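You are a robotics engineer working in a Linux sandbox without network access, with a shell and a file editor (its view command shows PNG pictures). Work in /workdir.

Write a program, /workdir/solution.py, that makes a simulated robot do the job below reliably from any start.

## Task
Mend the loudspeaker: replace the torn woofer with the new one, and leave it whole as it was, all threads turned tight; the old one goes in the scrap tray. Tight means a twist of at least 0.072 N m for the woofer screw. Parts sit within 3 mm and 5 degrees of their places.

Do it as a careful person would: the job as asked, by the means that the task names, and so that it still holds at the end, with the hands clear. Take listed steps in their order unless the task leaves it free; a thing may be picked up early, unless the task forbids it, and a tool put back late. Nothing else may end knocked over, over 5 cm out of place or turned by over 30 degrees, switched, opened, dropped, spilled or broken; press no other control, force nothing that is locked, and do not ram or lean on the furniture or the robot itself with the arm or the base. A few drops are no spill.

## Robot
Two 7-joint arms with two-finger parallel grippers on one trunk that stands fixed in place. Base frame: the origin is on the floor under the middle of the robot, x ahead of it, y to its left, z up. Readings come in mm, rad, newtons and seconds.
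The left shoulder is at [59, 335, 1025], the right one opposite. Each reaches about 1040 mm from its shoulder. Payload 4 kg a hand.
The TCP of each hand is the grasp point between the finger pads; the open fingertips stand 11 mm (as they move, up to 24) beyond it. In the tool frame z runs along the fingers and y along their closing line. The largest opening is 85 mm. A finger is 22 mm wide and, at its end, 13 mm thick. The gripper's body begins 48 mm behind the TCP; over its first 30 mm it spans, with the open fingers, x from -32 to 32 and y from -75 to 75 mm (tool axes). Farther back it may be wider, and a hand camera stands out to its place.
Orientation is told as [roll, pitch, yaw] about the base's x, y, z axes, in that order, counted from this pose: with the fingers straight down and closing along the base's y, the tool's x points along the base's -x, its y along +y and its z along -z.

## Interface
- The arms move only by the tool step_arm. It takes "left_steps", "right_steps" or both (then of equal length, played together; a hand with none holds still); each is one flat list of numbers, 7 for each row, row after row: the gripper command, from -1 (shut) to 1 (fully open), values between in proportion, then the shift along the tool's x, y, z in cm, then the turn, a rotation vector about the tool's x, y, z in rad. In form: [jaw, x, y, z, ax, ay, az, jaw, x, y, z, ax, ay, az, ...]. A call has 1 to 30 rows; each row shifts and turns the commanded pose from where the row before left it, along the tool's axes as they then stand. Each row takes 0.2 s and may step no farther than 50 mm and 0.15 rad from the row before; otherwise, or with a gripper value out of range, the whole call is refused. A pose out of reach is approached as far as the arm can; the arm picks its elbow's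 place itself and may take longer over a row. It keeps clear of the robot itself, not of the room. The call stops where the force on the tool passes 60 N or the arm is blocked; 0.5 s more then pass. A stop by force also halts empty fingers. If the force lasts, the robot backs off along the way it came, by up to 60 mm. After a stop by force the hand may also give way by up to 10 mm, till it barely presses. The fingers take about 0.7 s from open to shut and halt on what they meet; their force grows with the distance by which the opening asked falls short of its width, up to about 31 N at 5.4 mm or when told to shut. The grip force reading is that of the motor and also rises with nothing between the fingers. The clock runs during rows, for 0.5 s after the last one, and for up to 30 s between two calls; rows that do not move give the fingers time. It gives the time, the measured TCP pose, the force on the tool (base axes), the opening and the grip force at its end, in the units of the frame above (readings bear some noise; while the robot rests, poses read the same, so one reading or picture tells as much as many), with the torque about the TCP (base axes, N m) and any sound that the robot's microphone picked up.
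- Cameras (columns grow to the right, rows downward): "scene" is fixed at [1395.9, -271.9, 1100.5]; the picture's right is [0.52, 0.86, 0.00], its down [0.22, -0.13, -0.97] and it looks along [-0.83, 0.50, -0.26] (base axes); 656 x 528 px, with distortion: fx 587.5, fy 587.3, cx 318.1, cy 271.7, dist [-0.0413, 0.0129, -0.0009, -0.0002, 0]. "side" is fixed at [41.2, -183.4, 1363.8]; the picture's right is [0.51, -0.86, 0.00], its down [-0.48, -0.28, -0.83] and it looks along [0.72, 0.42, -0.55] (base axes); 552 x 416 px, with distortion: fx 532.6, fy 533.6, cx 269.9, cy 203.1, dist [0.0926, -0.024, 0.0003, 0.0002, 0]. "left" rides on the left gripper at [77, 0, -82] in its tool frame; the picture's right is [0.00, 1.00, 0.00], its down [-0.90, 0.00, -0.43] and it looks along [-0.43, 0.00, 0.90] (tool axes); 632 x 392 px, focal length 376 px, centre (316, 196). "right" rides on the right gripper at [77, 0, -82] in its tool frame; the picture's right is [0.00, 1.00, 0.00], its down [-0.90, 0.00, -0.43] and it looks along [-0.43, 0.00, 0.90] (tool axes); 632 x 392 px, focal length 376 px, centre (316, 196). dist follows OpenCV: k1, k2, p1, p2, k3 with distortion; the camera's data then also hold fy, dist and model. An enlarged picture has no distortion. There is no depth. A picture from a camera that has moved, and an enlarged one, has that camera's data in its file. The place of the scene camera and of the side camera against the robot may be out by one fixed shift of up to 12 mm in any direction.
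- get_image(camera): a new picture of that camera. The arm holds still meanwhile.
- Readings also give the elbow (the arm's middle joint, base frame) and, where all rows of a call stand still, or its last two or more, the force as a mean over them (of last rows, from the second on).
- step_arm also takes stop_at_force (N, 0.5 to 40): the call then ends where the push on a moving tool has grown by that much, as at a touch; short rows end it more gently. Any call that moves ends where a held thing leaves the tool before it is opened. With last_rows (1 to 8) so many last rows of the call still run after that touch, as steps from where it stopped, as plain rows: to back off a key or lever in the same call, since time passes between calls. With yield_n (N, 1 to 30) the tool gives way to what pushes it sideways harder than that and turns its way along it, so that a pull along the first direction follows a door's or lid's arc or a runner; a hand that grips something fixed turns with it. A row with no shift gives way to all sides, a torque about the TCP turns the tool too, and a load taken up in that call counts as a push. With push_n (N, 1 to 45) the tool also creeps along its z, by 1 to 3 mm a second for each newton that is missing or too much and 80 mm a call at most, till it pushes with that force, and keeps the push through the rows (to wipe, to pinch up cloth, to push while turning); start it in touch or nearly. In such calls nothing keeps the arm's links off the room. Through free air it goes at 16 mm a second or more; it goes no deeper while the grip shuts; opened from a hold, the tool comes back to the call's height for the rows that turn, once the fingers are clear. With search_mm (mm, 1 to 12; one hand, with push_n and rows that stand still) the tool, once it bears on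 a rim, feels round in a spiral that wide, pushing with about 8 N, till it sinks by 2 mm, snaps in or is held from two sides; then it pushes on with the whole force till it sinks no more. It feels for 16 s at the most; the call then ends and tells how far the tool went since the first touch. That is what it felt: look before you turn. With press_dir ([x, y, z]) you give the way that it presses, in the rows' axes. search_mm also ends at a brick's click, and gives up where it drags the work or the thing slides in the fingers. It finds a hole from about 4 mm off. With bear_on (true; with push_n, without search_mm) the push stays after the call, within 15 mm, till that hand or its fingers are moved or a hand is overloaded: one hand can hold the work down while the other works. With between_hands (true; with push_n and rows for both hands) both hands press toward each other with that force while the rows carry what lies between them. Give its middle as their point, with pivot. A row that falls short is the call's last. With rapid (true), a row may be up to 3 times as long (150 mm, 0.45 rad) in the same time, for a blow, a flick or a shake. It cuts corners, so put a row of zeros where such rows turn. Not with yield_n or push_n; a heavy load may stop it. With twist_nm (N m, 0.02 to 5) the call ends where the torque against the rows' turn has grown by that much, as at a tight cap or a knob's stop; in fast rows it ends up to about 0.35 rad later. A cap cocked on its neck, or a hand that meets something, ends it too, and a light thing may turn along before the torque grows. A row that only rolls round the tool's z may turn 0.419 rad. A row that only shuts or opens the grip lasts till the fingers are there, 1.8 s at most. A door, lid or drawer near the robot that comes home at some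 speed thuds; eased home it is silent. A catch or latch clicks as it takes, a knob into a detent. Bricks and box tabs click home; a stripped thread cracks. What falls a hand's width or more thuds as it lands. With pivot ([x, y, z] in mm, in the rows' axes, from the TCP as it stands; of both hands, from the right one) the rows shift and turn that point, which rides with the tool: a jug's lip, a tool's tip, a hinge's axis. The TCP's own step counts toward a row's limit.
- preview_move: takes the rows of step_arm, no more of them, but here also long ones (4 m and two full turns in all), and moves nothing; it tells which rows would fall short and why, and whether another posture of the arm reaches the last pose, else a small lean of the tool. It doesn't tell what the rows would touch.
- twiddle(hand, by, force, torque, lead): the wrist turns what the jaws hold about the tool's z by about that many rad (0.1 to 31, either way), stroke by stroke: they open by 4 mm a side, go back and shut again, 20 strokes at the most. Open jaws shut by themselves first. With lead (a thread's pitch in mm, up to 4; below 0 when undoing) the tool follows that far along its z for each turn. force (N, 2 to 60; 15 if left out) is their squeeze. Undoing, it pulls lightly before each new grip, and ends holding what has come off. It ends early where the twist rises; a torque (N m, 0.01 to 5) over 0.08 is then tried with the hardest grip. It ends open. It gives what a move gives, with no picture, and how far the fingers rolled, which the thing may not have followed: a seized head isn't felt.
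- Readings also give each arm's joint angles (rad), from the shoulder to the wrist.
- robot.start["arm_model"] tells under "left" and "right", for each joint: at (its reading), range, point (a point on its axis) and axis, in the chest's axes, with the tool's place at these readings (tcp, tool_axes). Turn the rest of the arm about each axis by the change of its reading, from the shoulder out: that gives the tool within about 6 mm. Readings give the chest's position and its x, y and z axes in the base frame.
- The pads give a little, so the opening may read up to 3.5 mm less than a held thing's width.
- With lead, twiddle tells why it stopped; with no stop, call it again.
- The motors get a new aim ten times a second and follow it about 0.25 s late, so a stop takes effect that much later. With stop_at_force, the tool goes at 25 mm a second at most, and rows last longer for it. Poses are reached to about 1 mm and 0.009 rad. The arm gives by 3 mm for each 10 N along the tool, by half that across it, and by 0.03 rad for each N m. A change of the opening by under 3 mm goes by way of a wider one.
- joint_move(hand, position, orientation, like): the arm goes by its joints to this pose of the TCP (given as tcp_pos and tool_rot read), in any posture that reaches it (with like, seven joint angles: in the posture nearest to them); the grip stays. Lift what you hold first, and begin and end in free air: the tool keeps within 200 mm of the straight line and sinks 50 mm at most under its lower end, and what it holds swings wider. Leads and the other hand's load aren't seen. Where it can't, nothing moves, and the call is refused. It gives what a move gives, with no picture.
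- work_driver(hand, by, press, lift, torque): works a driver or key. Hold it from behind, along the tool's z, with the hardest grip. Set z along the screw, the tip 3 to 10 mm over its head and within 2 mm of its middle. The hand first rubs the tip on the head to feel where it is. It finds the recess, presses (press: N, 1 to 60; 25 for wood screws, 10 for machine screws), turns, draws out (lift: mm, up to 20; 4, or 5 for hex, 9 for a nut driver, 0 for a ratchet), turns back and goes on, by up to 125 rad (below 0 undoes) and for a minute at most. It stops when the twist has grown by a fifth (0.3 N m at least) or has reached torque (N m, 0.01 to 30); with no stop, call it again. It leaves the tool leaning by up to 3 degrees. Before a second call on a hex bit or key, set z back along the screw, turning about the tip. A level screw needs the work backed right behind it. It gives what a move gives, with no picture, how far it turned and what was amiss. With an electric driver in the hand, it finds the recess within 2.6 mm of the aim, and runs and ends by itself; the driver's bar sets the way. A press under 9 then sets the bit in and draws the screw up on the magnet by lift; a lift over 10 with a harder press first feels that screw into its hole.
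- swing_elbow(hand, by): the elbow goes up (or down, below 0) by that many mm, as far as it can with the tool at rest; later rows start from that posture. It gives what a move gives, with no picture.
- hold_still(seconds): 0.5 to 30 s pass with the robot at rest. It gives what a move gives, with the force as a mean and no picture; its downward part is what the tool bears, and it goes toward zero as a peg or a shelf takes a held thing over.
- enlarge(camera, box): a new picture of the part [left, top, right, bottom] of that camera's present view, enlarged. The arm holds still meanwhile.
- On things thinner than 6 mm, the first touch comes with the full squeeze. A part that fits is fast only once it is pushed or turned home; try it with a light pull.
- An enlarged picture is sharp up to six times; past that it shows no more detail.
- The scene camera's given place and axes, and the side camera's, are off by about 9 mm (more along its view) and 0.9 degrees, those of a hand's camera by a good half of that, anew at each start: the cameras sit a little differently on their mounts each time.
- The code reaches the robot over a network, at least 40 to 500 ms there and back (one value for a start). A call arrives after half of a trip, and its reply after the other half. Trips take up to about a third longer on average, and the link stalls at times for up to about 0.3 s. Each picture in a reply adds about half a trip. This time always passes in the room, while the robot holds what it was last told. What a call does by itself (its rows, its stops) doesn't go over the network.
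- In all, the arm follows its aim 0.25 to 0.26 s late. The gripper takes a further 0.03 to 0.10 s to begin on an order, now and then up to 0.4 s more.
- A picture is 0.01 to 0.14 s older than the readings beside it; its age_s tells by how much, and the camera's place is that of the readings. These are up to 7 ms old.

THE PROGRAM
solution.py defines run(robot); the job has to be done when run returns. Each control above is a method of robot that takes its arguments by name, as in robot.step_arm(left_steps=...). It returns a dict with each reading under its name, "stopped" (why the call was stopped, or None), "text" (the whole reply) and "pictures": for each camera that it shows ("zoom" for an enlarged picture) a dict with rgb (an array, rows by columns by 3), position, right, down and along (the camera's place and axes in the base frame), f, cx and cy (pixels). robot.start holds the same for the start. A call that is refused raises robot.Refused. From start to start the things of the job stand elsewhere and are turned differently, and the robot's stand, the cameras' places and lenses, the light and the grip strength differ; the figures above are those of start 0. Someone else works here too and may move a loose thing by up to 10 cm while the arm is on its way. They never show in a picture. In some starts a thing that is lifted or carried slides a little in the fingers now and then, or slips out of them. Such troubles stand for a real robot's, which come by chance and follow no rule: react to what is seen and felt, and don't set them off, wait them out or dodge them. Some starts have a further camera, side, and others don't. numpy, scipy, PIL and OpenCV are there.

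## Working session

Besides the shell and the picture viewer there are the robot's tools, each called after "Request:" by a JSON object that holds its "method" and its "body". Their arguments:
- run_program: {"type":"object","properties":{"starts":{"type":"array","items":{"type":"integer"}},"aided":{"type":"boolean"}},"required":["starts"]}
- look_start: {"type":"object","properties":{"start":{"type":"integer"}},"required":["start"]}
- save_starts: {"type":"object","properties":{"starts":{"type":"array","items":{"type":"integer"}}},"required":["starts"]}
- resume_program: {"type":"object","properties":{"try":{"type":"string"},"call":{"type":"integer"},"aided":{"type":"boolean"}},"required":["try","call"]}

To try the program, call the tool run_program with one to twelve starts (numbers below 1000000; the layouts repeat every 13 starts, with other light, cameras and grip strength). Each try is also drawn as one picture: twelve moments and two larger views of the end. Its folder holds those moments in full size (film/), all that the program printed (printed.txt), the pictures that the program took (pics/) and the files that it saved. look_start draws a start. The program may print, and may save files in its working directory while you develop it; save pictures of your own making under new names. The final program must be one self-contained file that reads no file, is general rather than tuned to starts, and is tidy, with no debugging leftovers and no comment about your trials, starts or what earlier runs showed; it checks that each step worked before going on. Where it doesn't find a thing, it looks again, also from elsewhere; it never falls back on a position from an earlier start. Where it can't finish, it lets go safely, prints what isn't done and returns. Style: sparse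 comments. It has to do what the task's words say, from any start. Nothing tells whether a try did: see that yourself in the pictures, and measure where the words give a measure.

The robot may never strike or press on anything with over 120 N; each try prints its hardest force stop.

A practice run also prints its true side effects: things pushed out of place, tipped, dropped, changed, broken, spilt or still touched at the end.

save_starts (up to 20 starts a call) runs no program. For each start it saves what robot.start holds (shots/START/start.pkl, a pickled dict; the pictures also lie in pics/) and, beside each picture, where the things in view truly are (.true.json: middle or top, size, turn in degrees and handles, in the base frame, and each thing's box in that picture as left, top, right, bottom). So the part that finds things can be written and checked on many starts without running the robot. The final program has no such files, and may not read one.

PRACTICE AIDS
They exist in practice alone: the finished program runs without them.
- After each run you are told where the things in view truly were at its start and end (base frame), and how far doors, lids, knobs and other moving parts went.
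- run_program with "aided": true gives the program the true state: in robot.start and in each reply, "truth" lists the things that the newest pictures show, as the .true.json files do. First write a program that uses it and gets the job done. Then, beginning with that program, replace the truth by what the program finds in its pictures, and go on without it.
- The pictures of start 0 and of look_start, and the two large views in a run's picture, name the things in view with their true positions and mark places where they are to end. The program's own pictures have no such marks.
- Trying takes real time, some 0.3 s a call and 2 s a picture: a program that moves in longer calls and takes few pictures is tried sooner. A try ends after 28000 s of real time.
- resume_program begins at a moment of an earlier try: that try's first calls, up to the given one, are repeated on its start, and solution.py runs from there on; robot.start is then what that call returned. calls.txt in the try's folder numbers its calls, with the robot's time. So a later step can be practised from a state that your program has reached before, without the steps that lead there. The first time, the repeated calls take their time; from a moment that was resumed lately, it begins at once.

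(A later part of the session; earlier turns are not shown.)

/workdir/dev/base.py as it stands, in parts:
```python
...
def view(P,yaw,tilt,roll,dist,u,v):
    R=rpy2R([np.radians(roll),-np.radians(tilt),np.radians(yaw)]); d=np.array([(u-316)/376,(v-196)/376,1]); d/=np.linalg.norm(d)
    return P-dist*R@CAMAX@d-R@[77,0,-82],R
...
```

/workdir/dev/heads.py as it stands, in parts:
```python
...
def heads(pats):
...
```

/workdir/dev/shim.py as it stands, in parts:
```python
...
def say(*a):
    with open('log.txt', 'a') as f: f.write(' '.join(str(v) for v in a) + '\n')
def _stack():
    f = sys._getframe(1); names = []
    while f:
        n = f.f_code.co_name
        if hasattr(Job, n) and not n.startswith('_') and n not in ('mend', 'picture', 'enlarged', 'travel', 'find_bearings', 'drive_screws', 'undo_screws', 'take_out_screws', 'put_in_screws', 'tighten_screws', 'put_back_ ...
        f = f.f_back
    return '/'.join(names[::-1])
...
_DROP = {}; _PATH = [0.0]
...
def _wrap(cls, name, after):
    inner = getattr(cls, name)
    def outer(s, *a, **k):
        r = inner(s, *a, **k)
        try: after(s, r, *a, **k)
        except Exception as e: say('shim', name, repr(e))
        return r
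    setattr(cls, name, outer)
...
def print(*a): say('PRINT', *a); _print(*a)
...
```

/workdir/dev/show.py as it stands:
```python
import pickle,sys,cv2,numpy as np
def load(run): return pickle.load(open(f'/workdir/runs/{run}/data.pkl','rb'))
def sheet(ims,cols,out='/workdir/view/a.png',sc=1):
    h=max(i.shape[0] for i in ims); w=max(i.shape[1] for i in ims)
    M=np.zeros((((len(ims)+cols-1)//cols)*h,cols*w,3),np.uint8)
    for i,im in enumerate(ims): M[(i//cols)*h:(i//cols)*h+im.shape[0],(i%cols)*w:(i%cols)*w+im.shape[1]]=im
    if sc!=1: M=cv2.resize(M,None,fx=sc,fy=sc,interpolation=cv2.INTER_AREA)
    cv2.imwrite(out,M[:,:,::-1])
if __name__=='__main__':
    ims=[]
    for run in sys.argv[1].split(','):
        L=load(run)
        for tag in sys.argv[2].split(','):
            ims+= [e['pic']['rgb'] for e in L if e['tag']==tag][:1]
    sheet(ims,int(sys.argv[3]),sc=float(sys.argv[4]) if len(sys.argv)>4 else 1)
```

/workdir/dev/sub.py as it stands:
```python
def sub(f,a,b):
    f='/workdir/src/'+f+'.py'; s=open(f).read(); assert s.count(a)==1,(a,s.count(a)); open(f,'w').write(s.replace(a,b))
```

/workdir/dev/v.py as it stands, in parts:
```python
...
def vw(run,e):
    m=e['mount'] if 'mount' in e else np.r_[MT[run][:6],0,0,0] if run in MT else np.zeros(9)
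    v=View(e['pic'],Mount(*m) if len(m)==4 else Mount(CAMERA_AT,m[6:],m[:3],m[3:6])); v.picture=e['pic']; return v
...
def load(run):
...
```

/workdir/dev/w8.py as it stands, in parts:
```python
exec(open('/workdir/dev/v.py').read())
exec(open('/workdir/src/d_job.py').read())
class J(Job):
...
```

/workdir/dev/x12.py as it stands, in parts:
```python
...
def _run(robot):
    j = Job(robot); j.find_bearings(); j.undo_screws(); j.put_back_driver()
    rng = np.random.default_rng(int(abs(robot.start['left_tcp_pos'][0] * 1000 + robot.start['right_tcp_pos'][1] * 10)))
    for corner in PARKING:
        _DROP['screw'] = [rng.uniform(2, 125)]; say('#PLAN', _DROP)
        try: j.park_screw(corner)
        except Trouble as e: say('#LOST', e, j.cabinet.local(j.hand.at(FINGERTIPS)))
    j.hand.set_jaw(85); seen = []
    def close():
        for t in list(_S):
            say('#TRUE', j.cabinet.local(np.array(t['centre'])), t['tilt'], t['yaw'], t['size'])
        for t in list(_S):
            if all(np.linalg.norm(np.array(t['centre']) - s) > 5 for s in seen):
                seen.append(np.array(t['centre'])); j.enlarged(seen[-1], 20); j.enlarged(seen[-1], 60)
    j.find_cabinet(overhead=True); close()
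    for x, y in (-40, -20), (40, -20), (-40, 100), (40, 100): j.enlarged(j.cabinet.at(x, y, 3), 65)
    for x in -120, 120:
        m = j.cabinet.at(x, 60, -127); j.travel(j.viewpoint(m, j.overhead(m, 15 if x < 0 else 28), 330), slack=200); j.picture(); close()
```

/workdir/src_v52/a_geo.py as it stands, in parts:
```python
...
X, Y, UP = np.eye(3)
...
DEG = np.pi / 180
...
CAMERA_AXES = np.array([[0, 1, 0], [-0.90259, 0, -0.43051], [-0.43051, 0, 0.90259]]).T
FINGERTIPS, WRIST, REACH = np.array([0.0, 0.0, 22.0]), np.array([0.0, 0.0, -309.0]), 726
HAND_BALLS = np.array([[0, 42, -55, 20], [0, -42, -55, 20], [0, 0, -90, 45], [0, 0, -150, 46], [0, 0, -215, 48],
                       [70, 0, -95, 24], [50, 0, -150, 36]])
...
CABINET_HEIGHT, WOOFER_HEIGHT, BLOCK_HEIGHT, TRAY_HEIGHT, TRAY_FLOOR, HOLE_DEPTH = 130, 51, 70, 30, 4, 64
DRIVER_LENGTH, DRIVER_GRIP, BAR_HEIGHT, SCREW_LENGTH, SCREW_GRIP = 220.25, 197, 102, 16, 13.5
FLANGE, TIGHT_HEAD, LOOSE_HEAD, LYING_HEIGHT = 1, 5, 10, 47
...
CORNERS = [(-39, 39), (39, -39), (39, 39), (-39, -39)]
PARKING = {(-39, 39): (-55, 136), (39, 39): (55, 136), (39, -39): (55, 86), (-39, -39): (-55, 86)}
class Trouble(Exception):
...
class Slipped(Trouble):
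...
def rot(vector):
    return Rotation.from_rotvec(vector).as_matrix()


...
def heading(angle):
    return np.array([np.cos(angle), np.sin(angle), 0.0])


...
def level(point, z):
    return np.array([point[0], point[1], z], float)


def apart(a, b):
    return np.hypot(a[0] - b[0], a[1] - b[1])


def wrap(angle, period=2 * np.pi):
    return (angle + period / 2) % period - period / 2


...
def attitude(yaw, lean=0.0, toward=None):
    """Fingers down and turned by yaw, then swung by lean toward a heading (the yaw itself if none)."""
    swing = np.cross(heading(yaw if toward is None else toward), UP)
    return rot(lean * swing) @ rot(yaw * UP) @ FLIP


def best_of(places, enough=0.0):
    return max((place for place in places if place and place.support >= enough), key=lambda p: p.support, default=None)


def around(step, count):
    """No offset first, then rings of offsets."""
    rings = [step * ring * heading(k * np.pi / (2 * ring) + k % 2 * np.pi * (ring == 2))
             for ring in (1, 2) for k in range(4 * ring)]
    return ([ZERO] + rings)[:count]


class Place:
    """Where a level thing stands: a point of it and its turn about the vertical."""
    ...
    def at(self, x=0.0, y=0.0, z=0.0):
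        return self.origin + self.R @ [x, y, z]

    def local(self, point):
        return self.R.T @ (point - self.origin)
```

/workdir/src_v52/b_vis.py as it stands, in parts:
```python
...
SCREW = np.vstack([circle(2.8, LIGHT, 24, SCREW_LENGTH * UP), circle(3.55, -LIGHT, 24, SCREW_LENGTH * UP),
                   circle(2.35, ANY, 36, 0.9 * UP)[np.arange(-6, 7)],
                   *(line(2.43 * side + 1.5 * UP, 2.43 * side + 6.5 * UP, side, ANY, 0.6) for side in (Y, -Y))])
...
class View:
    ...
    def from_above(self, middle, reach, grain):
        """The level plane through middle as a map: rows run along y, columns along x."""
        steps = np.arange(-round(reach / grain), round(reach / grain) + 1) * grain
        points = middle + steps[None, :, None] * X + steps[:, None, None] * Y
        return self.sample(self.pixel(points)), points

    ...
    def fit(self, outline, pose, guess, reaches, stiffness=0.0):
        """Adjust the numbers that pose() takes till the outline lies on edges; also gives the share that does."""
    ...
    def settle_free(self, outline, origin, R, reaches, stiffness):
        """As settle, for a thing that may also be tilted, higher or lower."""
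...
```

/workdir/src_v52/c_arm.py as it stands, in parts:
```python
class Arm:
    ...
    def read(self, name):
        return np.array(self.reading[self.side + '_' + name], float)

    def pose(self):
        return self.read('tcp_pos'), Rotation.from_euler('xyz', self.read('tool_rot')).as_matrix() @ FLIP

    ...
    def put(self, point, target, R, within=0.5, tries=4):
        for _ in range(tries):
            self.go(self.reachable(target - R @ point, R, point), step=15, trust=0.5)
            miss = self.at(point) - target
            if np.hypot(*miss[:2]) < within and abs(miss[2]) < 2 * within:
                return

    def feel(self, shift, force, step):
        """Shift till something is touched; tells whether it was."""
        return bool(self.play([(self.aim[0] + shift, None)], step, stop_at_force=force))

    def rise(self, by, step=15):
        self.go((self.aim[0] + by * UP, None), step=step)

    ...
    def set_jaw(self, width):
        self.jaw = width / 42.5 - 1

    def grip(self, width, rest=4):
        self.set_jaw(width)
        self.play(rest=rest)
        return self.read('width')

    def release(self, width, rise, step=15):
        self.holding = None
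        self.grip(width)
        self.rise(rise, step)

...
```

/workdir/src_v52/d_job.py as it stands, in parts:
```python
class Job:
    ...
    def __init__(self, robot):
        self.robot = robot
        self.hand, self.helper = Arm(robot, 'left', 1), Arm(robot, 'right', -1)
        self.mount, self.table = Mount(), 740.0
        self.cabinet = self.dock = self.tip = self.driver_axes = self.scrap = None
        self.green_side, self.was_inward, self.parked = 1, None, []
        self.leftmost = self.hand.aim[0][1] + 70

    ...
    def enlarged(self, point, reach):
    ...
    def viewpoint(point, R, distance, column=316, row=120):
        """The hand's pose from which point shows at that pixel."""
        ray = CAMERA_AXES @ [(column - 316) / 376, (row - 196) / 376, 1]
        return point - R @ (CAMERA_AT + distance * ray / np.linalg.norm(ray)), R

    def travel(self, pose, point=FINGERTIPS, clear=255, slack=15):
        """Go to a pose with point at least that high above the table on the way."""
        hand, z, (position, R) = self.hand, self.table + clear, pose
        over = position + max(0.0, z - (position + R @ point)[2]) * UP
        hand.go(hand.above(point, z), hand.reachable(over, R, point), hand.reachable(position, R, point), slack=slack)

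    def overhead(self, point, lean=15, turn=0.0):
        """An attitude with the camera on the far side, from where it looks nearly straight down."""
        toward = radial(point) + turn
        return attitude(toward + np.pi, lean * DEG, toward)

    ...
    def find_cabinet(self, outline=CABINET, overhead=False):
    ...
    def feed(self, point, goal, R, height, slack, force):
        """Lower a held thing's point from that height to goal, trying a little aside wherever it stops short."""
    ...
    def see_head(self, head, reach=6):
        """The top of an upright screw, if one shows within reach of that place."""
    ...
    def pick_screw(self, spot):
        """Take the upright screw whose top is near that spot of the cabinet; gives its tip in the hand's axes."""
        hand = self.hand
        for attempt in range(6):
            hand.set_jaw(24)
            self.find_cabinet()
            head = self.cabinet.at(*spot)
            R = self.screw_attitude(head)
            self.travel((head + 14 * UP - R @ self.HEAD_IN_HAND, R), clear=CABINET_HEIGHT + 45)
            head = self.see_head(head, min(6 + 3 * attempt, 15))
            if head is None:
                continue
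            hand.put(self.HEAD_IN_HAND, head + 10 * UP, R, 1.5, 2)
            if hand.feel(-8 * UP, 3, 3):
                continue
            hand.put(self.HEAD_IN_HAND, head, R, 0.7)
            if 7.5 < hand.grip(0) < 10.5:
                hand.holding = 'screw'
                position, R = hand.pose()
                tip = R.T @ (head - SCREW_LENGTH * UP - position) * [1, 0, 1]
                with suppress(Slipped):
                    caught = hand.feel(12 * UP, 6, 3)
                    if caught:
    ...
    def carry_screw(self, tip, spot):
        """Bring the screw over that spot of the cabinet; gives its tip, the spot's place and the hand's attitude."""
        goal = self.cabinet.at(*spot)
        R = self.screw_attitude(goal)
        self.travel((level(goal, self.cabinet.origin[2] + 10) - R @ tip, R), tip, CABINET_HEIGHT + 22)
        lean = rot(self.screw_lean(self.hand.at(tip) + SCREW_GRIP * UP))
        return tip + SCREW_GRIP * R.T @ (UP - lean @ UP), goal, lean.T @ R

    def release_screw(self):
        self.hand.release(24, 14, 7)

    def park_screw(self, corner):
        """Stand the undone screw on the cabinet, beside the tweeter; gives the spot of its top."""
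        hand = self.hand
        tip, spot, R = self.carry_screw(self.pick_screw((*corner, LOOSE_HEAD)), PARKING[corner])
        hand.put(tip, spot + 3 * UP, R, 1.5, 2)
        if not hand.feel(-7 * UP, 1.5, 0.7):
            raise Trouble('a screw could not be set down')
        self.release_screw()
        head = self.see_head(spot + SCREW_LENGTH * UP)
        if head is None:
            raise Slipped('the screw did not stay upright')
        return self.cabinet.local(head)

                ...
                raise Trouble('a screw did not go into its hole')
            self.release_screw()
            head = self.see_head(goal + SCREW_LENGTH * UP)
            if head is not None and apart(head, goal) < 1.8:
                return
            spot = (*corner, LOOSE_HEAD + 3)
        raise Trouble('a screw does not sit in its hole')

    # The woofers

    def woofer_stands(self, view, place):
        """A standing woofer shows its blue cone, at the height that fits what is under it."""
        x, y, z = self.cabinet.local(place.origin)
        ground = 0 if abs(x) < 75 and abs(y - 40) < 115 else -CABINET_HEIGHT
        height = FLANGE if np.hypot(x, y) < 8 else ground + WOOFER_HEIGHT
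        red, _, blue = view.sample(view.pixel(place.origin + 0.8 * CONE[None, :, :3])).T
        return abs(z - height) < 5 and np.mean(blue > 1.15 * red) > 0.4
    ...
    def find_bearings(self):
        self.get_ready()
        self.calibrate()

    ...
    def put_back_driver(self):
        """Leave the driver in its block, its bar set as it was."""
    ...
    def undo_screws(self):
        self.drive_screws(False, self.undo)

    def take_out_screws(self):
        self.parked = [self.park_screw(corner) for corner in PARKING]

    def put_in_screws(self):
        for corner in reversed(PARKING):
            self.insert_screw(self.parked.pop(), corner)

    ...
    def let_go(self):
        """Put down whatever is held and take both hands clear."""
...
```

View /workdir/view/a.png

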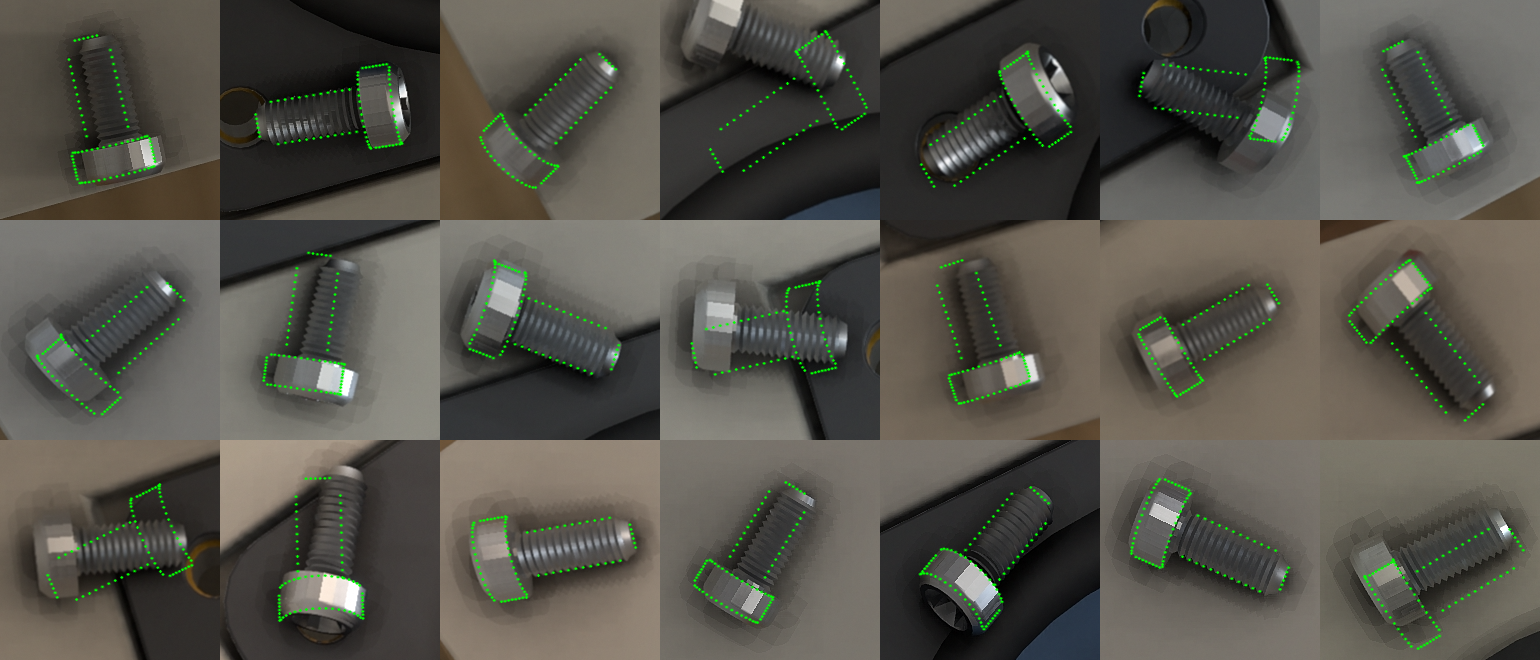

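```bash
cd /workdir; cat > dev/y2.py <<'E'
exec(open('/workdir/dev/v.py').read())
D=pickle.load(open('/tmp/ly.pkl','rb'))
EPS=0.3;SIG=5;ST=15
def thread(view, middle, reach):
    rgb, points = view.from_above(middle, reach + 8, 0.2)
    ripple, best = rgb.mean(2), []
    ripple = np.nan_to_num(ripple - cv2.blur(ripple, (5, 5)))
    ripple /= cv2.GaussianBlur(abs(ripple), (0, 0), 2) + EPS
    for yaw in np.arange(0, 180, 10) * DEG:
        phase = 2 * np.pi / 0.8 * points @ heading(yaw)
        power = np.hypot(*(cv2.GaussianBlur(ripple * wave(phase), (0, 0), SIG) for wave in (np.sin, np.cos)))
        step = np.int32(np.round(ST * heading(yaw)[1::-1]))
        score = np.min([np.roll(power, k * step, (0, 1)) for k in (-1, 0, 1)], 0)[40:-40, 40:-40]
        best.append((score.max(), yaw, points[40:-40, 40:-40].reshape(-1, 3)[score.argmax()]))
    return max(best, key=lambda b: b[0])
def down(e,k,noise=0):
    p=dict(e['pic']); p['rgb']=cv2.resize(p['rgb'],None,fx=k,fy=k,interpolation=cv2.INTER_AREA); p['f']*=k; p['cx']*=k; p['cy']*=k
    p['rgb']=np.round(p['rgb']+noise*np.random.randn(*p['rgb'].shape))
    return dict(e,pic=p)
for EPS,SIG,ST in (0.3,5,15),(0.1,5,15),(0.3,7,15),(0.1,7,12),(0.6,7,15):
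  for k,n in (1,0),(0.625,0.5):
    pos=[];neg=[];err=[];t0=time.time()
    for t,e in D:
        c=Place(*e['cabinet']); v=vw('',down(e,k,n)); p=level(t['centre'],c.origin[2]+5)
        s,yaw,o=thread(v,p,9)
        if 60<t['tilt']<100: pos.append(s); err.append(abs((o-p)@rot(yaw*UP))[:2])
        else: neg.append(s)
    err=np.sort(err,0)
    print(EPS,SIG,ST,k,'pos',np.sort(pos).round(2)[[0,1,2,3,10]],'neg',np.sort(neg).round(2)[-4:],'ax',err[[0,3,10,-3,-1],0].round(1),'lat',err[[10,-3,-2,-1],1].round(1))
E
python dev/y2.py
```

```text
0.3 5 15 1 pos [0.11 0.27 0.31 0.32 0.39] neg [0.16 0.16 0.19 0.2 ] ax [0.2 1.1 2.1 2.9 7.3] lat [0.9 2.1 2.2 2.4]
0.3 5 15 0.625 pos [0.09 0.22 0.23 0.27 0.35] neg [0.13 0.13 0.15 0.15] ax [0.2 1.3 1.9 3.  7.3] lat [0.6 2.1 2.2 2.4]
0.1 5 15 1 pos [0.15 0.31 0.35 0.35 0.43] neg [0.18 0.18 0.2  0.21] ax [0.2 1.6 2.1 3.3 7.3] lat [0.8 2.  2.1 2.4]
0.1 5 15 0.625 pos [0.1  0.26 0.28 0.31 0.38] neg [0.15 0.16 0.16 0.16] ax [0.  1.1 1.9 3.7 7.3] lat [0.9 2.1 2.1 2.4]
0.3 7 15 1 pos [0.09 0.2  0.24 0.25 0.29] neg [0.11 0.12 0.14 0.15] ax [0.  0.8 2.2 4.2 6.7] lat [0.7 1.2 1.3 2.7]
0.3 7 15 0.625 pos [0.07 0.15 0.21 0.21 0.27] neg [0.09 0.1  0.11 0.11] ax [0.1 1.  1.9 4.2 6.9] lat [0.8 1.7 1.8 2.7]
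0.1 7 12 1 pos [0.13 0.25 0.31 0.31 0.36] neg [0.14 0.15 0.15 0.15] ax [0.  0.5 2.5 4.2 6.6] lat [0.8 1.8 1.9 3.2]
0.1 7 12 0.625 pos [0.1  0.21 0.25 0.27 0.33] neg [0.11 0.11 0.12 0.12] ax [0.4 0.6 2.3 4.2 6.6] lat [0.8 1.8 1.9 2.8]
0.6 7 15 1 pos [0.07 0.18 0.22 0.23 0.28] neg [0.1  0.11 0.13 0.14] ax [0.3 0.6 2.2 4.2 6.8] lat [0.9 1.9 2.1 2.5]
0.6 7 15 0.625 pos [0.06 0.12 0.17 0.18 0.25] neg [0.08 0.1  0.1  0.1 ] ax [0.1 0.4 1.8 4.2 6.9] lat [0.9 1.7 2.2 2.6]
```

```bash
cd /workdir; python - <<'E'
exec(open('/workdir/dev/sub.py').read())
s=open('src/d_job.py').read()
a=s.index('    def park_screw(self, corner):'); b=s.index('    # The woofers')
s=s[:a]+'''    def stand_screw(self, tip, corner):
        """Stand the held screw of that corner beside the tweeter."""
        hand = self.hand
        tip, spot, R = self.carry_screw(tip, PARKING[corner])
        hand.put(tip, spot + 3 * UP, R, 1.5, 2)
        if not hand.feel(-7 * UP, 1.5, 0.7):
            raise Trouble('a screw could not be set down')
        self.release_screw()
        head = self.see_head(spot + SCREW_LENGTH * UP)
        if head is None:
            raise Slipped('the screw did not stay upright')
        self.heads[corner] = self.cabinet.local(head)

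    def park_screw(self, corner):
        try:
            self.stand_screw(self.pick_screw(self.heads[corner]), corner)
        except Slipped:
            self.recover_screw(corner)

    def insert_screw(self, corner):
        for _ in range(4):
            try:
                tip = self.pick_screw(self.heads[corner])
                tip, goal, R = self.carry_screw(tip, (*corner, LOOSE_HEAD - SCREW_LENGTH))
                if not self.feed(tip, goal, R, 9, 1.5, 1.5):
                    raise Trouble('a screw did not go into its hole')
            except Slipped:
                self.recover_screw(corner)
                continue
            self.release_screw()
            self.heads[corner] = (*corner, LOOSE_HEAD + 3)
            head = self.see_head(goal + SCREW_LENGTH * UP)
            if head is not None and apart(head, goal) < 1.8:
                return
        raise Trouble('a screw does not sit in its hole')

    # A fallen screw

    def see_thread(self, near, reach):
        """The middle of a lying screw's thread within reach of that place; it may point either way."""
        rgb, points = self.enlarged(near, reach + 9).from_above(near, reach + 8, 0.2)
        ripple, inner, places = rgb.mean(2), np.s_[40:-40, 40:-40], []
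        ripple = np.nan_to_num(ripple - cv2.blur(ripple, (5, 5)))
        ripple /= cv2.GaussianBlur(abs(ripple), (0, 0), 2) + 0.1
        for yaw in np.arange(0, 180, 10) * DEG:
            phase = 2 * np.pi / PITCH * points @ heading(yaw)
            power = np.hypot(*(cv2.GaussianBlur(ripple * wave(phase), (0, 0), 5) for wave in (np.sin, np.cos)))
            step = np.int32(np.round(15 * heading(yaw)[1::-1]))
            score = np.min([np.roll(power, k * step, (0, 1)) for k in (-1, 0, 1)], 0)[inner]
            places.append(Place(points[inner].reshape(-1, 3)[score.argmax()], yaw, score.max()))
        return best_of(places, 0.23)

    def look_down_at(self, point):
        self.travel(self.viewpoint(point, self.overhead(point), 200), clear=CABINET_HEIGHT + 45, slack=60)

    def grip_lying_screw(self, point, target, R):
        """Bring that point of the fingers down to the surface at target and shut them on the screw's head."""
        hand = self.hand
        hand.put(point, target + 8 * UP, R, 0.6)
        hand.feel(-12 * UP, 1.5, 0.8)
        if not 7.5 < hand.grip(0) < 10.5:
            hand.release(18, 20, 7)
            raise Slipped('a fallen screw could not be gripped')
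        hand.holding = 'screw'

    def shift_lying_screw(self, thread, goal):
        """Lay the screw at goal, with its own yaw turned into goal's."""
        hand, R = self.hand, attitude(thread.yaw + np.pi)
        hand.set_jaw(18)
        self.travel((thread.at(z=12) - R @ FINGERTIPS, R), clear=CABINET_HEIGHT + 45)
        self.grip_lying_screw(FINGERTIPS, thread.at(z=-5), R)
        R = attitude(goal.yaw + np.pi)
        self.travel((goal.at(z=12) - R @ FINGERTIPS, R), clear=CABINET_HEIGHT + 30)
        hand.put(FINGERTIPS, goal.at(z=5), R, 1.0, 2)
        hand.feel(-9 * UP, 1.5, 0.8)
        hand.release(18, 20, 7)

    def take_lying_screw(self, thread):
        """Lay the screw on a free corner and grip its head there aslant, as if it stood; gives its tip in the hand."""
        hand, goal = self.hand, Place(self.cabinet.at(-58, -58), self.cabinet.yaw + 45 * DEG)
        R, lying = attitude(goal.yaw + np.pi, 61 * DEG, goal.yaw), goal.R @ rot(-78 * DEG * Y)
        for turn in wrap(thread.yaw - goal.yaw, np.pi), np.pi:
            self.shift_lying_screw(Place(thread.origin, goal.yaw + turn), goal)
            self.travel((goal.at(-8, 0, 15) - R @ FINGER_CORNER, R), FINGER_CORNER, CABINET_HEIGHT + 70)
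            view = self.enlarged(goal.origin, 20)
            fits = [view.settle_free(SCREW, goal.at(6, 0, 2) + shift, lying, (0.9, 0.5, 0.25), 0.3)
                    for shift in around(1.5, 13)]
            tip, axes, support = max(fits, key=lambda fit: fit[2])
            if support > 0.6:
                self.grip_lying_screw(FINGER_CORNER, level(tip + SCREW_GRIP * axes[:, 2], goal.origin[2]), R)
                position, R = hand.pose()
                hand.rise(70)
                return R.T @ (tip - position) * [1, 0, 1]
            thread = Place(goal.at(z=5), goal.yaw)
        raise Slipped('a fallen screw cannot be made out')

    def take_stray_screw(self, corner):
        """Search the cabinet's top for a screw that lies or stands astray; gives its tip in the hand's axes."""
        others = [self.cabinet.at(*spot) for key, spot in self.heads.items() if key != corner]
        last = self.hand.at(FINGERTIPS)
        self.find_cabinet(overhead=True)
        tiles = [self.cabinet.at(x, y, 5) for x in (-50, 0, 50) for y in (-50, 0, 50, 95, 135)]
        for tile in sorted(tiles, key=lambda tile: apart(tile, last)):
            self.look_down_at(tile)
            thread = self.see_thread(tile, 26)
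            if thread and min(apart(thread.origin, other) for other in others) > 7:
                return self.take_lying_screw(thread)
            head = self.see_head(tile + 10 * UP, 36)
            if head is not None and min(apart(head, other) for other in others) > 12:
                spot = self.cabinet.local(head)[:2]
                return self.pick_screw((*spot, LOOSE_HEAD if apart(spot, corner) < 3 else SCREW_LENGTH))
        raise Trouble('a fallen screw is nowhere to be seen')

    def recover_screw(self, corner):
        for _ in range(4):
            with suppress(Slipped):
                return self.stand_screw(self.take_stray_screw(corner), corner)
        raise Trouble('a fallen screw could not be stood up again')

'''+s[b:]
open('src/d_job.py','w').write(s)
sub('d_job','''            if head is None:
                continue
            hand.put(self.HEAD_IN_HAND''','''            if head is None:
                if attempt > 1:
                    raise Slipped('a screw is not where it should stand')
                continue
            hand.put(self.HEAD_IN_HAND''')
sub('d_job','''        self.green_side, self.was_inward, self.parked = 1, None, []
''','''        self.green_side, self.was_inward = 1, None
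        self.heads = {corner: (*corner, LOOSE_HEAD) for corner in CORNERS}
''')
sub('d_job','''        self.parked = [self.park_screw(corner) for corner in PARKING]
''','''        for corner in PARKING:
            self.park_screw(corner)
''')
sub('d_job','self.insert_screw(self.parked.pop(), corner)','self.insert_screw(corner)')
sub('a_geo','''FINGERTIPS, WRIST, REACH = np.array([0.0, 0.0, 22.0]), np.array([0.0, 0.0, -309.0]), 726
''','''FINGERTIPS, FINGER_CORNER = np.array([0.0, 0.0, 22.0]), np.array([-11.0, 0.0, 22.0])
WRIST, REACH = np.array([0.0, 0.0, -309.0]), 726
''')
sub('a_geo','SCREW_LENGTH, SCREW_GRIP = 220.25, 197, 102, 16, 13.5','SCREW_LENGTH, SCREW_GRIP, PITCH = 220.25, 197, 102, 16, 13.5, 0.8')
E
cat > dev/x13.py <<'E'


# practice only: let screws fall on their way and recover them
def _thread(j, r, near, reach):
    t = min(_S, key=lambda t: apart(t['centre'], near if r is None else r.origin)) if _S else None
    say('# thread', j.cabinet.local(near)[:2], r and (j.cabinet.local(r.origin)[:2], round(r.yaw / DEG), round(r.support, 2)), 'true', t and (j.cabinet.local(np.array(t['centre'])), t['tilt']))
_wrap(Job, 'see_thread', _thread)
def _free(v, r, o, *a):
    if o is SCREW and 'take_lying_screw' in _stack(): say('#    screw', _JOB[0].cabinet.local(r[0]), r[1][:, 2], '%.2f' % r[2])
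_wrap(View, 'settle_free', _free)
def _run(robot):
    j = Job(robot); j.find_bearings(); j.undo_screws(); j.put_back_driver()
    rng = np.random.default_rng(int(abs(robot.start['left_tcp_pos'][0] * 1000 + robot.start['right_tcp_pos'][1] * 10)))
    try:
        for corner in PARKING:
            _DROP['screw'] = [rng.uniform(2, 110)]; say('#PLAN', corner, _DROP)
            j.park_screw(corner)
        print('parked')
    except Trouble as e: print('stopped', e)
    j.let_go()
E
dev/build.sh debug dev/x13.py
```

```text
1385 solution.py
```

Request:
{"method": "run_program", "body": {"starts": [320,321,322,323], "aided": true}}

```text
start 320: the program ran to its end; ended at 730 s after 340 calls; force stops 0; side effects: none; picture: runs/054_start320/film.png
truly, at the start (base frame, mm): spare loudspeaker middle [634.0, 77.0, 806.0], turned -10.0 degrees; new woofer middle [408.0, 4.0, 773.0], turned 174.0 degrees; woofer screw middle [583.0, 5.0, 867.0], turned -10.0 degrees; woofer screw middle [596.0, 82.0, 867.0], turned -10.0 degrees; woofer screw middle [660.0, -8.0, 867.0], turned -10.0 degrees; woofer screw middle [673.0, 69.0, 867.0], turned -10.0 degrees; torn woofer middle [628.0, 37.0, 853.0], turned -10.0 degrees; scrap tray top [835.0, 25.0, 744.0], turned 0.0 degrees; electric cross screwdriver middle [376.0, 206.0, 899.0], turned 26.0 degrees; cross screwdriver middle [451.0, 242.0, 841.0], turned 26.0 degrees; way bar (green end pushed in: it drives in; red: o middle [374.0, 210.0, 848.0], slid to -5.0 (shut -5.0, open 5.0); electric cross screwdriver shaft middle [376.0, 205.0, 795.0], turned to -0.0 degrees (shut 0.0, open 360.0); tool block middle [414.0, 224.0, 775.0], turned 26.0 degrees
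truly, at the end (base frame, mm): spare loudspeaker middle [635.0, 77.0, 806.0], turned -10.0 degrees; new woofer middle [408.0, 4.0, 773.0], turned 174.0 degrees; woofer screw middle [582.0, 5.0, 872.0], turned 142.0 degrees; woofer screw middle [596.0, 181.0, 878.0], turned -49.0 degrees; woofer screw middle [659.0, -8.0, 872.0], turned 57.0 degrees; woofer screw middle [562.0, -10.0, 873.0], turned 125.0 degrees; torn woofer middle [628.0, 37.0, 853.0], turned -10.0 degrees; scrap tray top [835.0, 25.0, 744.0], turned 0.0 degrees; electric cross screwdriver middle [378.0, 208.0, 899.0], turned 27.0 degrees; cross screwdriver middle [454.0, 242.0, 841.0], turned 27.0 degrees; way bar (green end pushed in: it drives in; red: o middle [375.0, 211.0, 848.0], slid to -5.0 (shut -5.0, open 5.0); electric cross screwdriver shaft middle [377.0, 205.0, 795.0], turned to 18645.4 degrees (shut 0.0, open 360.0); tool block middle [415.0, 223.0, 775.0], turned 27.0 degrees; scrap tray middle [835.0, 25.0, 755.0], turned 0.0 degrees; screw stand middle [816.0, 147.0, 746.0], turned 4.0 degrees
truly, parts that move: way bar (green end pushed in: it drives in; red: o slides from -5 (shut) to 5 (open) mm: -5 at the start, -5 to -5 on the way, -5 at the end; electric cross screwdriver shaft turns from 0 (shut) to 360 (open) degrees: -0 at the start, -0.5 to 18645.7 on the way, 18645.4 at the end
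stopped a fallen screw could not be stood up again

start 321: the program ran to its end; ended at 656 s after 328 calls; force stops 0; side effects: none; picture: runs/054_start321/film.png
truly, at the start (base frame, mm): spare loudspeaker middle [640.0, 227.0, 806.0], turned -5.0 degrees; new woofer middle [401.0, 87.0, 773.0], turned 69.0 degrees; woofer screw middle [594.0, 151.0, 867.0], turned -5.0 degrees; woofer screw middle [601.0, 229.0, 867.0], turned -5.0 degrees; woofer screw middle [672.0, 144.0, 867.0], turned -5.0 degrees; woofer screw middle [679.0, 222.0, 867.0], turned -5.0 degrees; torn woofer middle [637.0, 187.0, 853.0], turned -5.0 degrees; scrap tray top [835.0, 125.0, 744.0], turned 0.0 degrees; cross screwdriver middle [429.0, 204.0, 841.0], turned -1.0 degrees; electric cross screwdriver middle [346.0, 206.0, 899.0], turned -1.0 degrees; way bar (green end pushed in: it drives in; red: o middle [345.0, 211.0, 848.0], slid to -5.0 (shut -5.0, open 5.0); leaflet middle [672.0, 508.0, 873.0], turned 11.0 degrees; tool block middle [388.0, 204.0, 775.0], turned -1.0 degrees; electric cross screwdriver shaft middle [345.0, 205.0, 795.0], turned to -0.0 degrees (shut 0.0, open 360.0); screw stand middle [802.0, 282.0, 746.0], turned 12.0 degrees
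truly, at the end (base frame, mm): spare loudspeaker middle [640.0, 227.0, 806.0], turned -5.0 degrees; new woofer middle [401.0, 87.0, 773.0], turned 69.0 degrees; woofer screw middle [594.0, 151.0, 872.0], turned 36.0 degrees; woofer screw middle [594.0, 327.0, 878.0], turned 29.0 degrees; woofer screw middle [672.0, 132.0, 874.0], turned -179.0 degrees; woofer screw middle [703.0, 318.0, 878.0], turned -77.0 degrees; torn woofer middle [637.0, 187.0, 853.0], turned -5.0 degrees; scrap tray top [835.0, 125.0, 744.0], turned 0.0 degrees; cross screwdriver middle [429.0, 204.0, 841.0], turned -1.0 degrees; screw stand middle [802.0, 282.0, 746.0], turned 12.0 degrees; scrap tray middle [835.0, 125.0, 755.0], turned 0.0 degrees; leaflet middle [672.0, 508.0, 873.0], turned 11.0 degrees; electric cross screwdriver middle [344.0, 206.0, 899.0], turned -1.0 degrees; tool block middle [388.0, 204.0, 775.0], turned -1.0 degrees; electric cross screwdriver shaft middle [345.0, 205.0, 795.0], turned to 17285.2 degrees (shut 0.0, open 360.0)
truly, parts that move: way bar (green end pushed in: it drives in; red: o slides from -5 (shut) to 5 (open) mm: -5 at the start, -5 to -5 on the way, -5 at the end; electric cross screwdriver shaft turns from 0 (shut) to 360 (open) degrees: -0 at the start, -0.1 to 17285.3 on the way, 17285.2 at the end
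stopped a fallen screw could not be stood up again

start 322: the program ran to its end; ended at 256 s after 176 calls; force stops 0; side effects: none; picture: runs/054_start322/film.png
truly, at the start (base frame, mm): spare loudspeaker middle [634.0, 25.0, 806.0], turned 10.0 degrees; new woofer middle [376.0, -28.0, 773.0], turned -70.0 degrees; woofer screw middle [610.0, -60.0, 867.0], turned 10.0 degrees; woofer screw middle [596.0, 17.0, 867.0], turned 10.0 degrees; woofer screw middle [687.0, -46.0, 867.0], turned 10.0 degrees; woofer screw middle [673.0, 31.0, 867.0], turned 10.0 degrees; torn woofer middle [641.0, -15.0, 853.0], turned 10.0 degrees; scrap tray top [835.0, -25.0, 744.0], turned 0.0 degrees; electric cross screwdriver middle [379.0, 178.0, 899.0], turned -16.0 degrees; cross screwdriver middle [459.0, 154.0, 841.0], turned -16.0 degrees; way bar (green end pushed in: it drives in; red: o middle [380.0, 183.0, 848.0], slid to -5.0 (shut -5.0, open 5.0); electric cross screwdriver shaft middle [379.0, 178.0, 795.0], turned to -0.0 degrees (shut 0.0, open 360.0); tool block middle [419.0, 166.0, 775.0], turned -16.0 degrees; leaflet middle [760.0, 357.0, 873.0], turned -4.0 degrees
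truly, at the end (base frame, mm): spare loudspeaker middle [634.0, 25.0, 806.0], turned 10.0 degrees; new woofer middle [376.0, -28.0, 773.0], turned -70.0 degrees; woofer screw middle [610.0, -60.0, 872.0], turned -62.0 degrees; woofer screw middle [608.0, 38.0, 878.0], turned -155.0 degrees; woofer screw middle [686.0, -46.0, 872.0], turned 107.0 degrees; woofer screw middle [673.0, 31.0, 872.0], turned 58.0 degrees; torn woofer middle [642.0, -15.0, 853.0], turned 10.0 degrees; scrap tray top [835.0, -25.0, 744.0], turned 0.0 degrees; cross screwdriver middle [459.0, 154.0, 841.0], turned -16.0 degrees; electric cross screwdriver middle [380.0, 177.0, 899.0], turned -16.0 degrees; way bar (green end pushed in: it drives in; red: o middle [381.0, 182.0, 848.0], slid to -5.0 (shut -5.0, open 5.0); tool block middle [419.0, 166.0, 775.0], turned -16.0 degrees; electric cross screwdriver shaft middle [379.0, 178.0, 795.0], turned to 16024.4 degrees (shut 0.0, open 360.0); scrap tray middle [835.0, -25.0, 755.0], turned 0.0 degrees; screw stand middle [811.0, 141.0, 746.0], turned 19.0 degrees; leaflet middle [760.0, 357.0, 873.0], turned -4.0 degrees
truly, parts that move: way bar (green end pushed in: it drives in; red: o slides from -5 (shut) to 5 (open) mm: -5 at the start, -5 to -5 on the way, -5 at the end; electric cross screwdriver shaft turns from 0 (shut) to 360 (open) degrees: -0 at the start, -0.6 to 16024.6 on the way, 16024.4 at the end
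stopped a screw could not be picked up

start 323: the program ran to its end; ended at 283 s after 169 calls; force stops 0; side effects: none; picture: runs/054_start323/film.png
truly, at the start (base frame, mm): spare loudspeaker middle [646.0, 46.0, 806.0], turned 6.0 degrees; new woofer middle [379.0, -31.0, 773.0], turned 40.0 degrees; woofer screw middle [615.0, -37.0, 867.0], turned 6.0 degrees; woofer screw middle [607.0, 41.0, 867.0], turned 6.0 degrees; woofer screw middle [693.0, -28.0, 867.0], turned 6.0 degrees; woofer screw middle [685.0, 49.0, 867.0], turned 6.0 degrees; torn woofer middle [650.0, 6.0, 853.0], turned 6.0 degrees; scrap tray top [835.0, 25.0, 744.0], turned 0.0 degrees; electric cross screwdriver middle [350.0, 110.0, 899.0], turned 25.0 degrees; cross screwdriver middle [426.0, 144.0, 841.0], turned 25.0 degrees; way bar (green end pushed in: it drives in; red: o middle [348.0, 114.0, 848.0], slid to -5.0 (shut -5.0, open 5.0); electric cross screwdriver shaft middle [351.0, 109.0, 795.0], turned to -0.0 degrees (shut 0.0, open 360.0); tool block middle [389.0, 127.0, 775.0], turned 25.0 degrees
truly, at the end (base frame, mm): spare loudspeaker middle [646.0, 46.0, 806.0], turned 6.0 degrees; new woofer middle [379.0, -31.0, 773.0], turned 40.0 degrees; woofer screw middle [615.0, -37.0, 872.0], turned 33.0 degrees; woofer screw middle [593.0, 73.0, 873.0], turned 62.0 degrees; woofer screw middle [693.0, -28.0, 872.0], turned -68.0 degrees; woofer screw middle [684.0, 49.0, 872.0], turned -107.0 degrees; torn woofer middle [650.0, 6.0, 853.0], turned 6.0 degrees; scrap tray top [835.0, 25.0, 744.0], turned 0.0 degrees; cross screwdriver middle [426.0, 145.0, 841.0], turned 25.0 degrees; electric cross screwdriver middle [352.0,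 109.0, 899.0], turned 25.0 degrees; way bar (green end pushed in: it drives in; red: o middle [349.0, 113.0, 849.0], slid to -5.0 (shut -5.0, open 5.0); tool block middle [389.0, 127.0, 775.0], turned 25.0 degrees; electric cross screwdriver shaft middle [351.0, 109.0, 795.0], turned to 17048.6 degrees (shut 0.0, open 360.0); scrap tray middle [835.0, 25.0, 755.0], turned 0.0 degrees; screw stand middle [859.0, 157.0, 746.0], turned 2.0 degrees; leaflet middle [728.0, 390.0, 873.0], turned -18.0 degrees
truly, parts that move: way bar (green end pushed in: it drives in; red: o slides from -5 (shut) to 5 (open) mm: -5 at the start, -5 to -5 on the way, -5 at the end; electric cross screwdriver shaft turns from 0 (shut) to 360 (open) degrees: -0 at the start, -0 to 17048.7 on the way, 17048.6 at the end
stopped a screw could not be picked up
```

```bash
cd /workdir; cat > dev/ls.sh <<'E'
#!/bin/bash
# ls.sh run : screw recovery events
awk '/#PLAN/{f=1} f' /workdir/runs/$1/log.txt | awk '/^#    screw/{s=$NF; if(s>b){b=s;l=$0}; next} {if(l){print l; l=""; b=0}; print}' | grep -E "^#PLAN|^#DROP|^# thread|^# head|^#    screw|^# lean|PRINT|!!|grip_lying_screw l 4 |pick_screw l 4 \[" | sed -E 's/  +/ /g; s/\[ /[/g; s/ \]/]/g; s/stop_at_force/saf/; s/\x27//g; s/array//g; s/park_screw\/(recover_screw\/)?(take_stray_screw\/)?//; s/insert_screw\/(recover_screw\/)?(take_stray_screw\/)?//; s/take_lying_screw/TL/; s/shift_lying_screw/SL/; s/grip_lying_screw/GL/; s/ Tz [-0-9.]+//; s/ F \[[^]]*\]//; s/, /,/g' | cut -c1-${2:-130}
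E
chmod +x dev/ls.sh; dev/ls.sh 054_start320 | head -90
```

```text
#PLAN (-39,39) {screw: [14.99439862086522]}
# head [0.36 -0.09] true (([0.21,-0.29,0.06]),0,-135.0)
#DROP screw row 1
# head None true (([1.41,-1.23,0.06]),22,-134.0)
# head [2.35 -2.59] true (([1.24,-1.47,0.06]),22,-134.0)
# lean [0. 0. -0.] true (([-1.52,0.25,0.36]),21)
 126 252 stand_screw l 11 {saf: 1.5} [597.1 181. 904.3] w 9.8 j 1.43 1.54 !! [TOUCH]
# head None true (([5.53,3.22,-4.94]),78,-73.0)
# thread [-50. 135.] (([-52.15,139.3]),20,np.float64(0.49)) true (([-49.57,140.57,3.06]),78)
 139 276 TL/SL/GL l 16 {saf: 1.5} [598.3 182.4 894.2] w 17.6 j 1.32 -0.45 !! [TOUCH]
 140 278 TL/SL/GL l 4 [598.3 182.6 894.3] w 8.9 j 1.32 -0.45 
 143 284 TL/SL l 13 {saf: 1.5} [561.7 -10.2 894.3] w 8.9 j 1.09 -1.06 !! [TOUCH]
# screw [-52.22 -52.89 0.3] [-0.78 -0.56 0.26] 0.36
 153 309 TL/SL/GL l 16 {saf: 1.5} [560.8 -10.1 894.2] w 17.8 j 1.07 1.73 !! [TOUCH]
 154 311 TL/SL/GL l 4 [560.8 -10.1 894.3] w 8.6 j 1.07 1.73 
 157 321 TL/SL l 13 {saf: 1.5} [561. -10.3 894.4] w 8.6 j 1.10 -1.08 !! [TOUCH]
# screw [-55.39 -54.55 2.89] [-0.79 -0.59 0.17] 0.45
# thread [-50. -50.] (([-57.27,-59.75]),40,np.float64(0.37)) true (([-60.18,-61.03,3.06]),78)
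 171 351 TL/SL/GL l 16 {saf: 1.5} [560.3 -13. 894.2] w 17.6 j 1.09 -1.16 !! [TOUCH]
 172 353 TL/SL/GL l 4 [560.4 -13. 894.4] w 8.8 j 1.09 -1.16 
 175 358 TL/SL l 13 {saf: 1.5} [560.3 -10.6 894.5] w 8.8 j 1.10 -1.08 !! [TOUCH]
# screw [-54.03 -53.13 1.4] [-0.78 -0.58 0.22] 0.75
 182 373 TL/GL l 16 {saf: 1.5} [544.1 -23. 891.3] w 17.8 j 1.39 -1.94 !! [TOUCH]
 183 375 TL/GL l 4 [544. -23. 891.4] w 8.6 j 1.39 -1.94 
# lean [0. 0. -0.] true (([-0.53,0.4 ,-0.47]),1)
 188 391 stand_screw l 11 {saf: 1.5} [588. 169.8 900.9] w 8.6 j 1.44 1.47 !! [TOUCH]
# head [0.12 0.51] true (([-0.02,0.6 ,0.06]),0,-49.0)
#PLAN (39,39) {screw: [12.98282682875417]}
# head [-0.26 -0.08] true (([-0.45,0. ,0.06]),0,130.0)
#DROP screw row 1
# head None true (([1.53,-5.19,2.06]),70,-167.0)
# head None true (([1.35,-5.14,2.06]),70,-167.0)
# thread [50. 50.] (([39.05,35.57]),110,np.float64(0.43)) true (([41.21,34.2 ,4.06]),70)
 219 450 TL/SL/GL l 16 {saf: 1.5} [670.5 65.3 895.1] w 18.2 j 0.73 -2.15 !! [TOUCH]
 220 452 TL/SL/GL l 4 [670.6 65.4 895.4] w 9.6 j 0.73 -2.15 
 224 461 TL/SL l 13 {saf: 1.5} [559.8 -10.5 895.8] w 9.6 j 1.09 -1.10 !! [TOUCH]
# screw [-55.4 -55.14 4.23] [-0.83 -0.52 0.21] 0.56
 232 483 TL/SL/GL l 16 {saf: 1.5} [562.1 -10.6 894.3] w 17.9 j 1.07 1.70 !! [TOUCH]
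 233 485 TL/SL/GL l 4 [562. -10.6 894.4] w 9.1 j 1.07 1.70 
 237 496 TL/SL l 13 {saf: 1.5} [561.3 -9.1 894.4] w 9.1 j 1.09 -1.11 !! [TOUCH]
# screw [-54.53 -50.62 1.77] [-0.8 -0.56 0.2] 0.39
# thread [-50. -50.] (([-59.33,-53.61]),30,np.float64(0.38)) true (([-56.56,-52.22,3.06]),78)
 251 526 TL/SL/GL l 16 {saf: 1.5} [561.6 -5.2 894.] w 17.7 j 1.10 -1.00 !! [TOUCH]
 252 528 TL/SL/GL l 4 [561.6 -5.2 894.1] w 8.7 j 1.10 -1.00 
 255 533 TL/SL l 13 {saf: 1.5} [559.7 -10.7 894.3] w 8.7 j 1.10 -1.09 !! [TOUCH]
# screw [-54.71 -51.5 6.] [-0.81 -0.56 0.16] 0.43
 266 559 TL/SL/GL l 16 {saf: 1.5} [559.6 -9.6 894.1] w 17.8 j 1.09 1.70 !! [TOUCH]
 267 561 TL/SL/GL l 4 [559.6 -9.6 894.2] w 9.5 j 1.09 1.70 
 270 571 TL/SL l 13 {saf: 1.5} [561.5 -10.1 894.3] w 9.5 j 1.09 -1.11 !! [TOUCH]
# screw [-52.03 -53.38 3.58] [-0.79 -0.57 0.22] 0.57
# thread [-50. -50.] (([-53.63,-57.31]),30,np.float64(0.38)) true (([-57.48,-58.52,3.06]),78)
 282 598 TL/SL/GL l 16 {saf: 1.5} [566.6 -10.1 894.3] w 17.6 j 1.08 -1.01 !! [TOUCH]
 283 600 TL/SL/GL l 4 [566.9 -9.8 895.2] w 8.7 j 1.07 -1.01 
 286 604 TL/SL l 13 {saf: 1.5} [560. -9.8 895.3] w 8.7 j 1.10 -1.10 !! [TOUCH]
# screw [-56.26 -53.16 -1.96] [-0.78 -0.58 0.23] 0.32
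 296 629 TL/SL/GL l 16 {saf: 1.5} [560.9 -9.9 894.3] w 18.0 j 1.08 1.70 !! [TOUCH]
 297 631 TL/SL/GL l 4 [560.9 -9.9 894.3] w 8.8 j 1.08 1.70 
 301 642 TL/SL l 13 {saf: 1.5} [562.4 -11.3 894.1] w 8.8 j 1.08 -1.10 !! [TOUCH]
# screw [-48.61 -51.49 -1.91] [-0.84 -0.51 0.21] 0.29
# thread [-50. -50.] (([-51.95,-57.63]),40,np.float64(0.32)) true (([-50.8 ,-56.35,3.06]),78)
 312 668 TL/SL/GL l 16 {saf: 1.5} [567.1 -11.2 894.3] w 17.7 j 1.06 -1.17 !! [TOUCH]
 313 670 TL/SL/GL l 4 [566. -10.8 894.3] w 9.3 j 1.07 -1.17 
 317 677 TL/SL l 13 {saf: 1.5} [559.5 -11. 894.2] w 9.3 j 1.09 -1.10 !! [TOUCH]
# screw [-54.08 -50.54 3.28] [-0.81 -0.57 0.13] 0.42
 328 702 TL/SL/GL l 16 {saf: 1.5} [560.6 -11.3 894.3] w 17.9 j 1.07 1.71 !! [TOUCH]
 329 704 TL/SL/GL l 4 [561.8 -11.3 894.5] w 8.7 j 1.06 1.71 
 332 714 TL/SL l 13 {saf: 1.5} [562.5 -10.4 894.8] w 8.7 j 1.09 -1.11 !! [TOUCH]
# screw [-53.64 -52.72 3.83] [-0.81 -0.57 0.13] 0.42
PRINT stopped a fallen screw could not be stood up again
```

```bash
cd /workdir; dev/ls.sh 054_start322 | head -30; dev/ls.sh 054_start323 | head -30
```

```text
#PLAN (-39,39) {screw: [4.505290217158013]}
# head [0.41 0.23] true (([0.2 ,0.22,-0.03]),0,76.0)
#DROP screw row 0
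# head [-0.35 -0.26] true (([-0.19,0.01,-0.03]),0,72.0)
 119 184 pick_screw l 5 {saf: 6} [595. 17. 898.] w 8.8 j 1.38 2.23 !! [TOUCH]
 121 189 pick_screw l 5 {saf: 6} [596.9 15.4 903.7] w 8.8 j 1.06 1.45 !! [TOUCH]
# head [-8.43 -0.59] true (([1.28,6.81,1.97]),83,177.0)
# head [-8.04 -0.92] true (([3.37,5.85,1.97]),83,170.0)
# head [-8.22 -0.93] true (([8.21,6.97,1.97]),83,-175.0)
# head [-7.96 -0.95] true (([11.19,20.94,5.97]),180,-155.0)
PRINT stopped a screw could not be picked up
#PLAN (-39,39) {screw: [24.33630003400784]}
# head [0.3 -0.35] true (([0.1 ,0.39,-0.12]),0,-100.0)
#DROP screw row 1
# thread [-50. 50.] None true (([-41.91,58.97,7.88]),0)
# head [11.3 -9.32] true (([7.08,9.78,0.88]),0,-93.0)
# head None true (([-2.99,19.19,5.88]),3,-93.0)
# head [-8.52 -0.32] true (([-3.98,19.04,5.88]),0,-93.0)
 122 220 pick_screw l 4 {saf: 3} [597.8 39.8 911.] w 23.8 j 1.41 2.24 !! [TOUCH]
# head [-8.78 -0.42] true (([-11.93,19.88,0.88]),78,-89.0)
# head [-8.61 -0.57] true (([-12.97,32.01,0.88]),78,62.0)
# head [-8.77 -0.47] true (([-13.12,32.04,0.88]),78,62.0)
# head [-8.74 -0.67] true (([-12.81,31.98,0.88]),78,62.0)
PRINT stopped a screw could not be picked up
```

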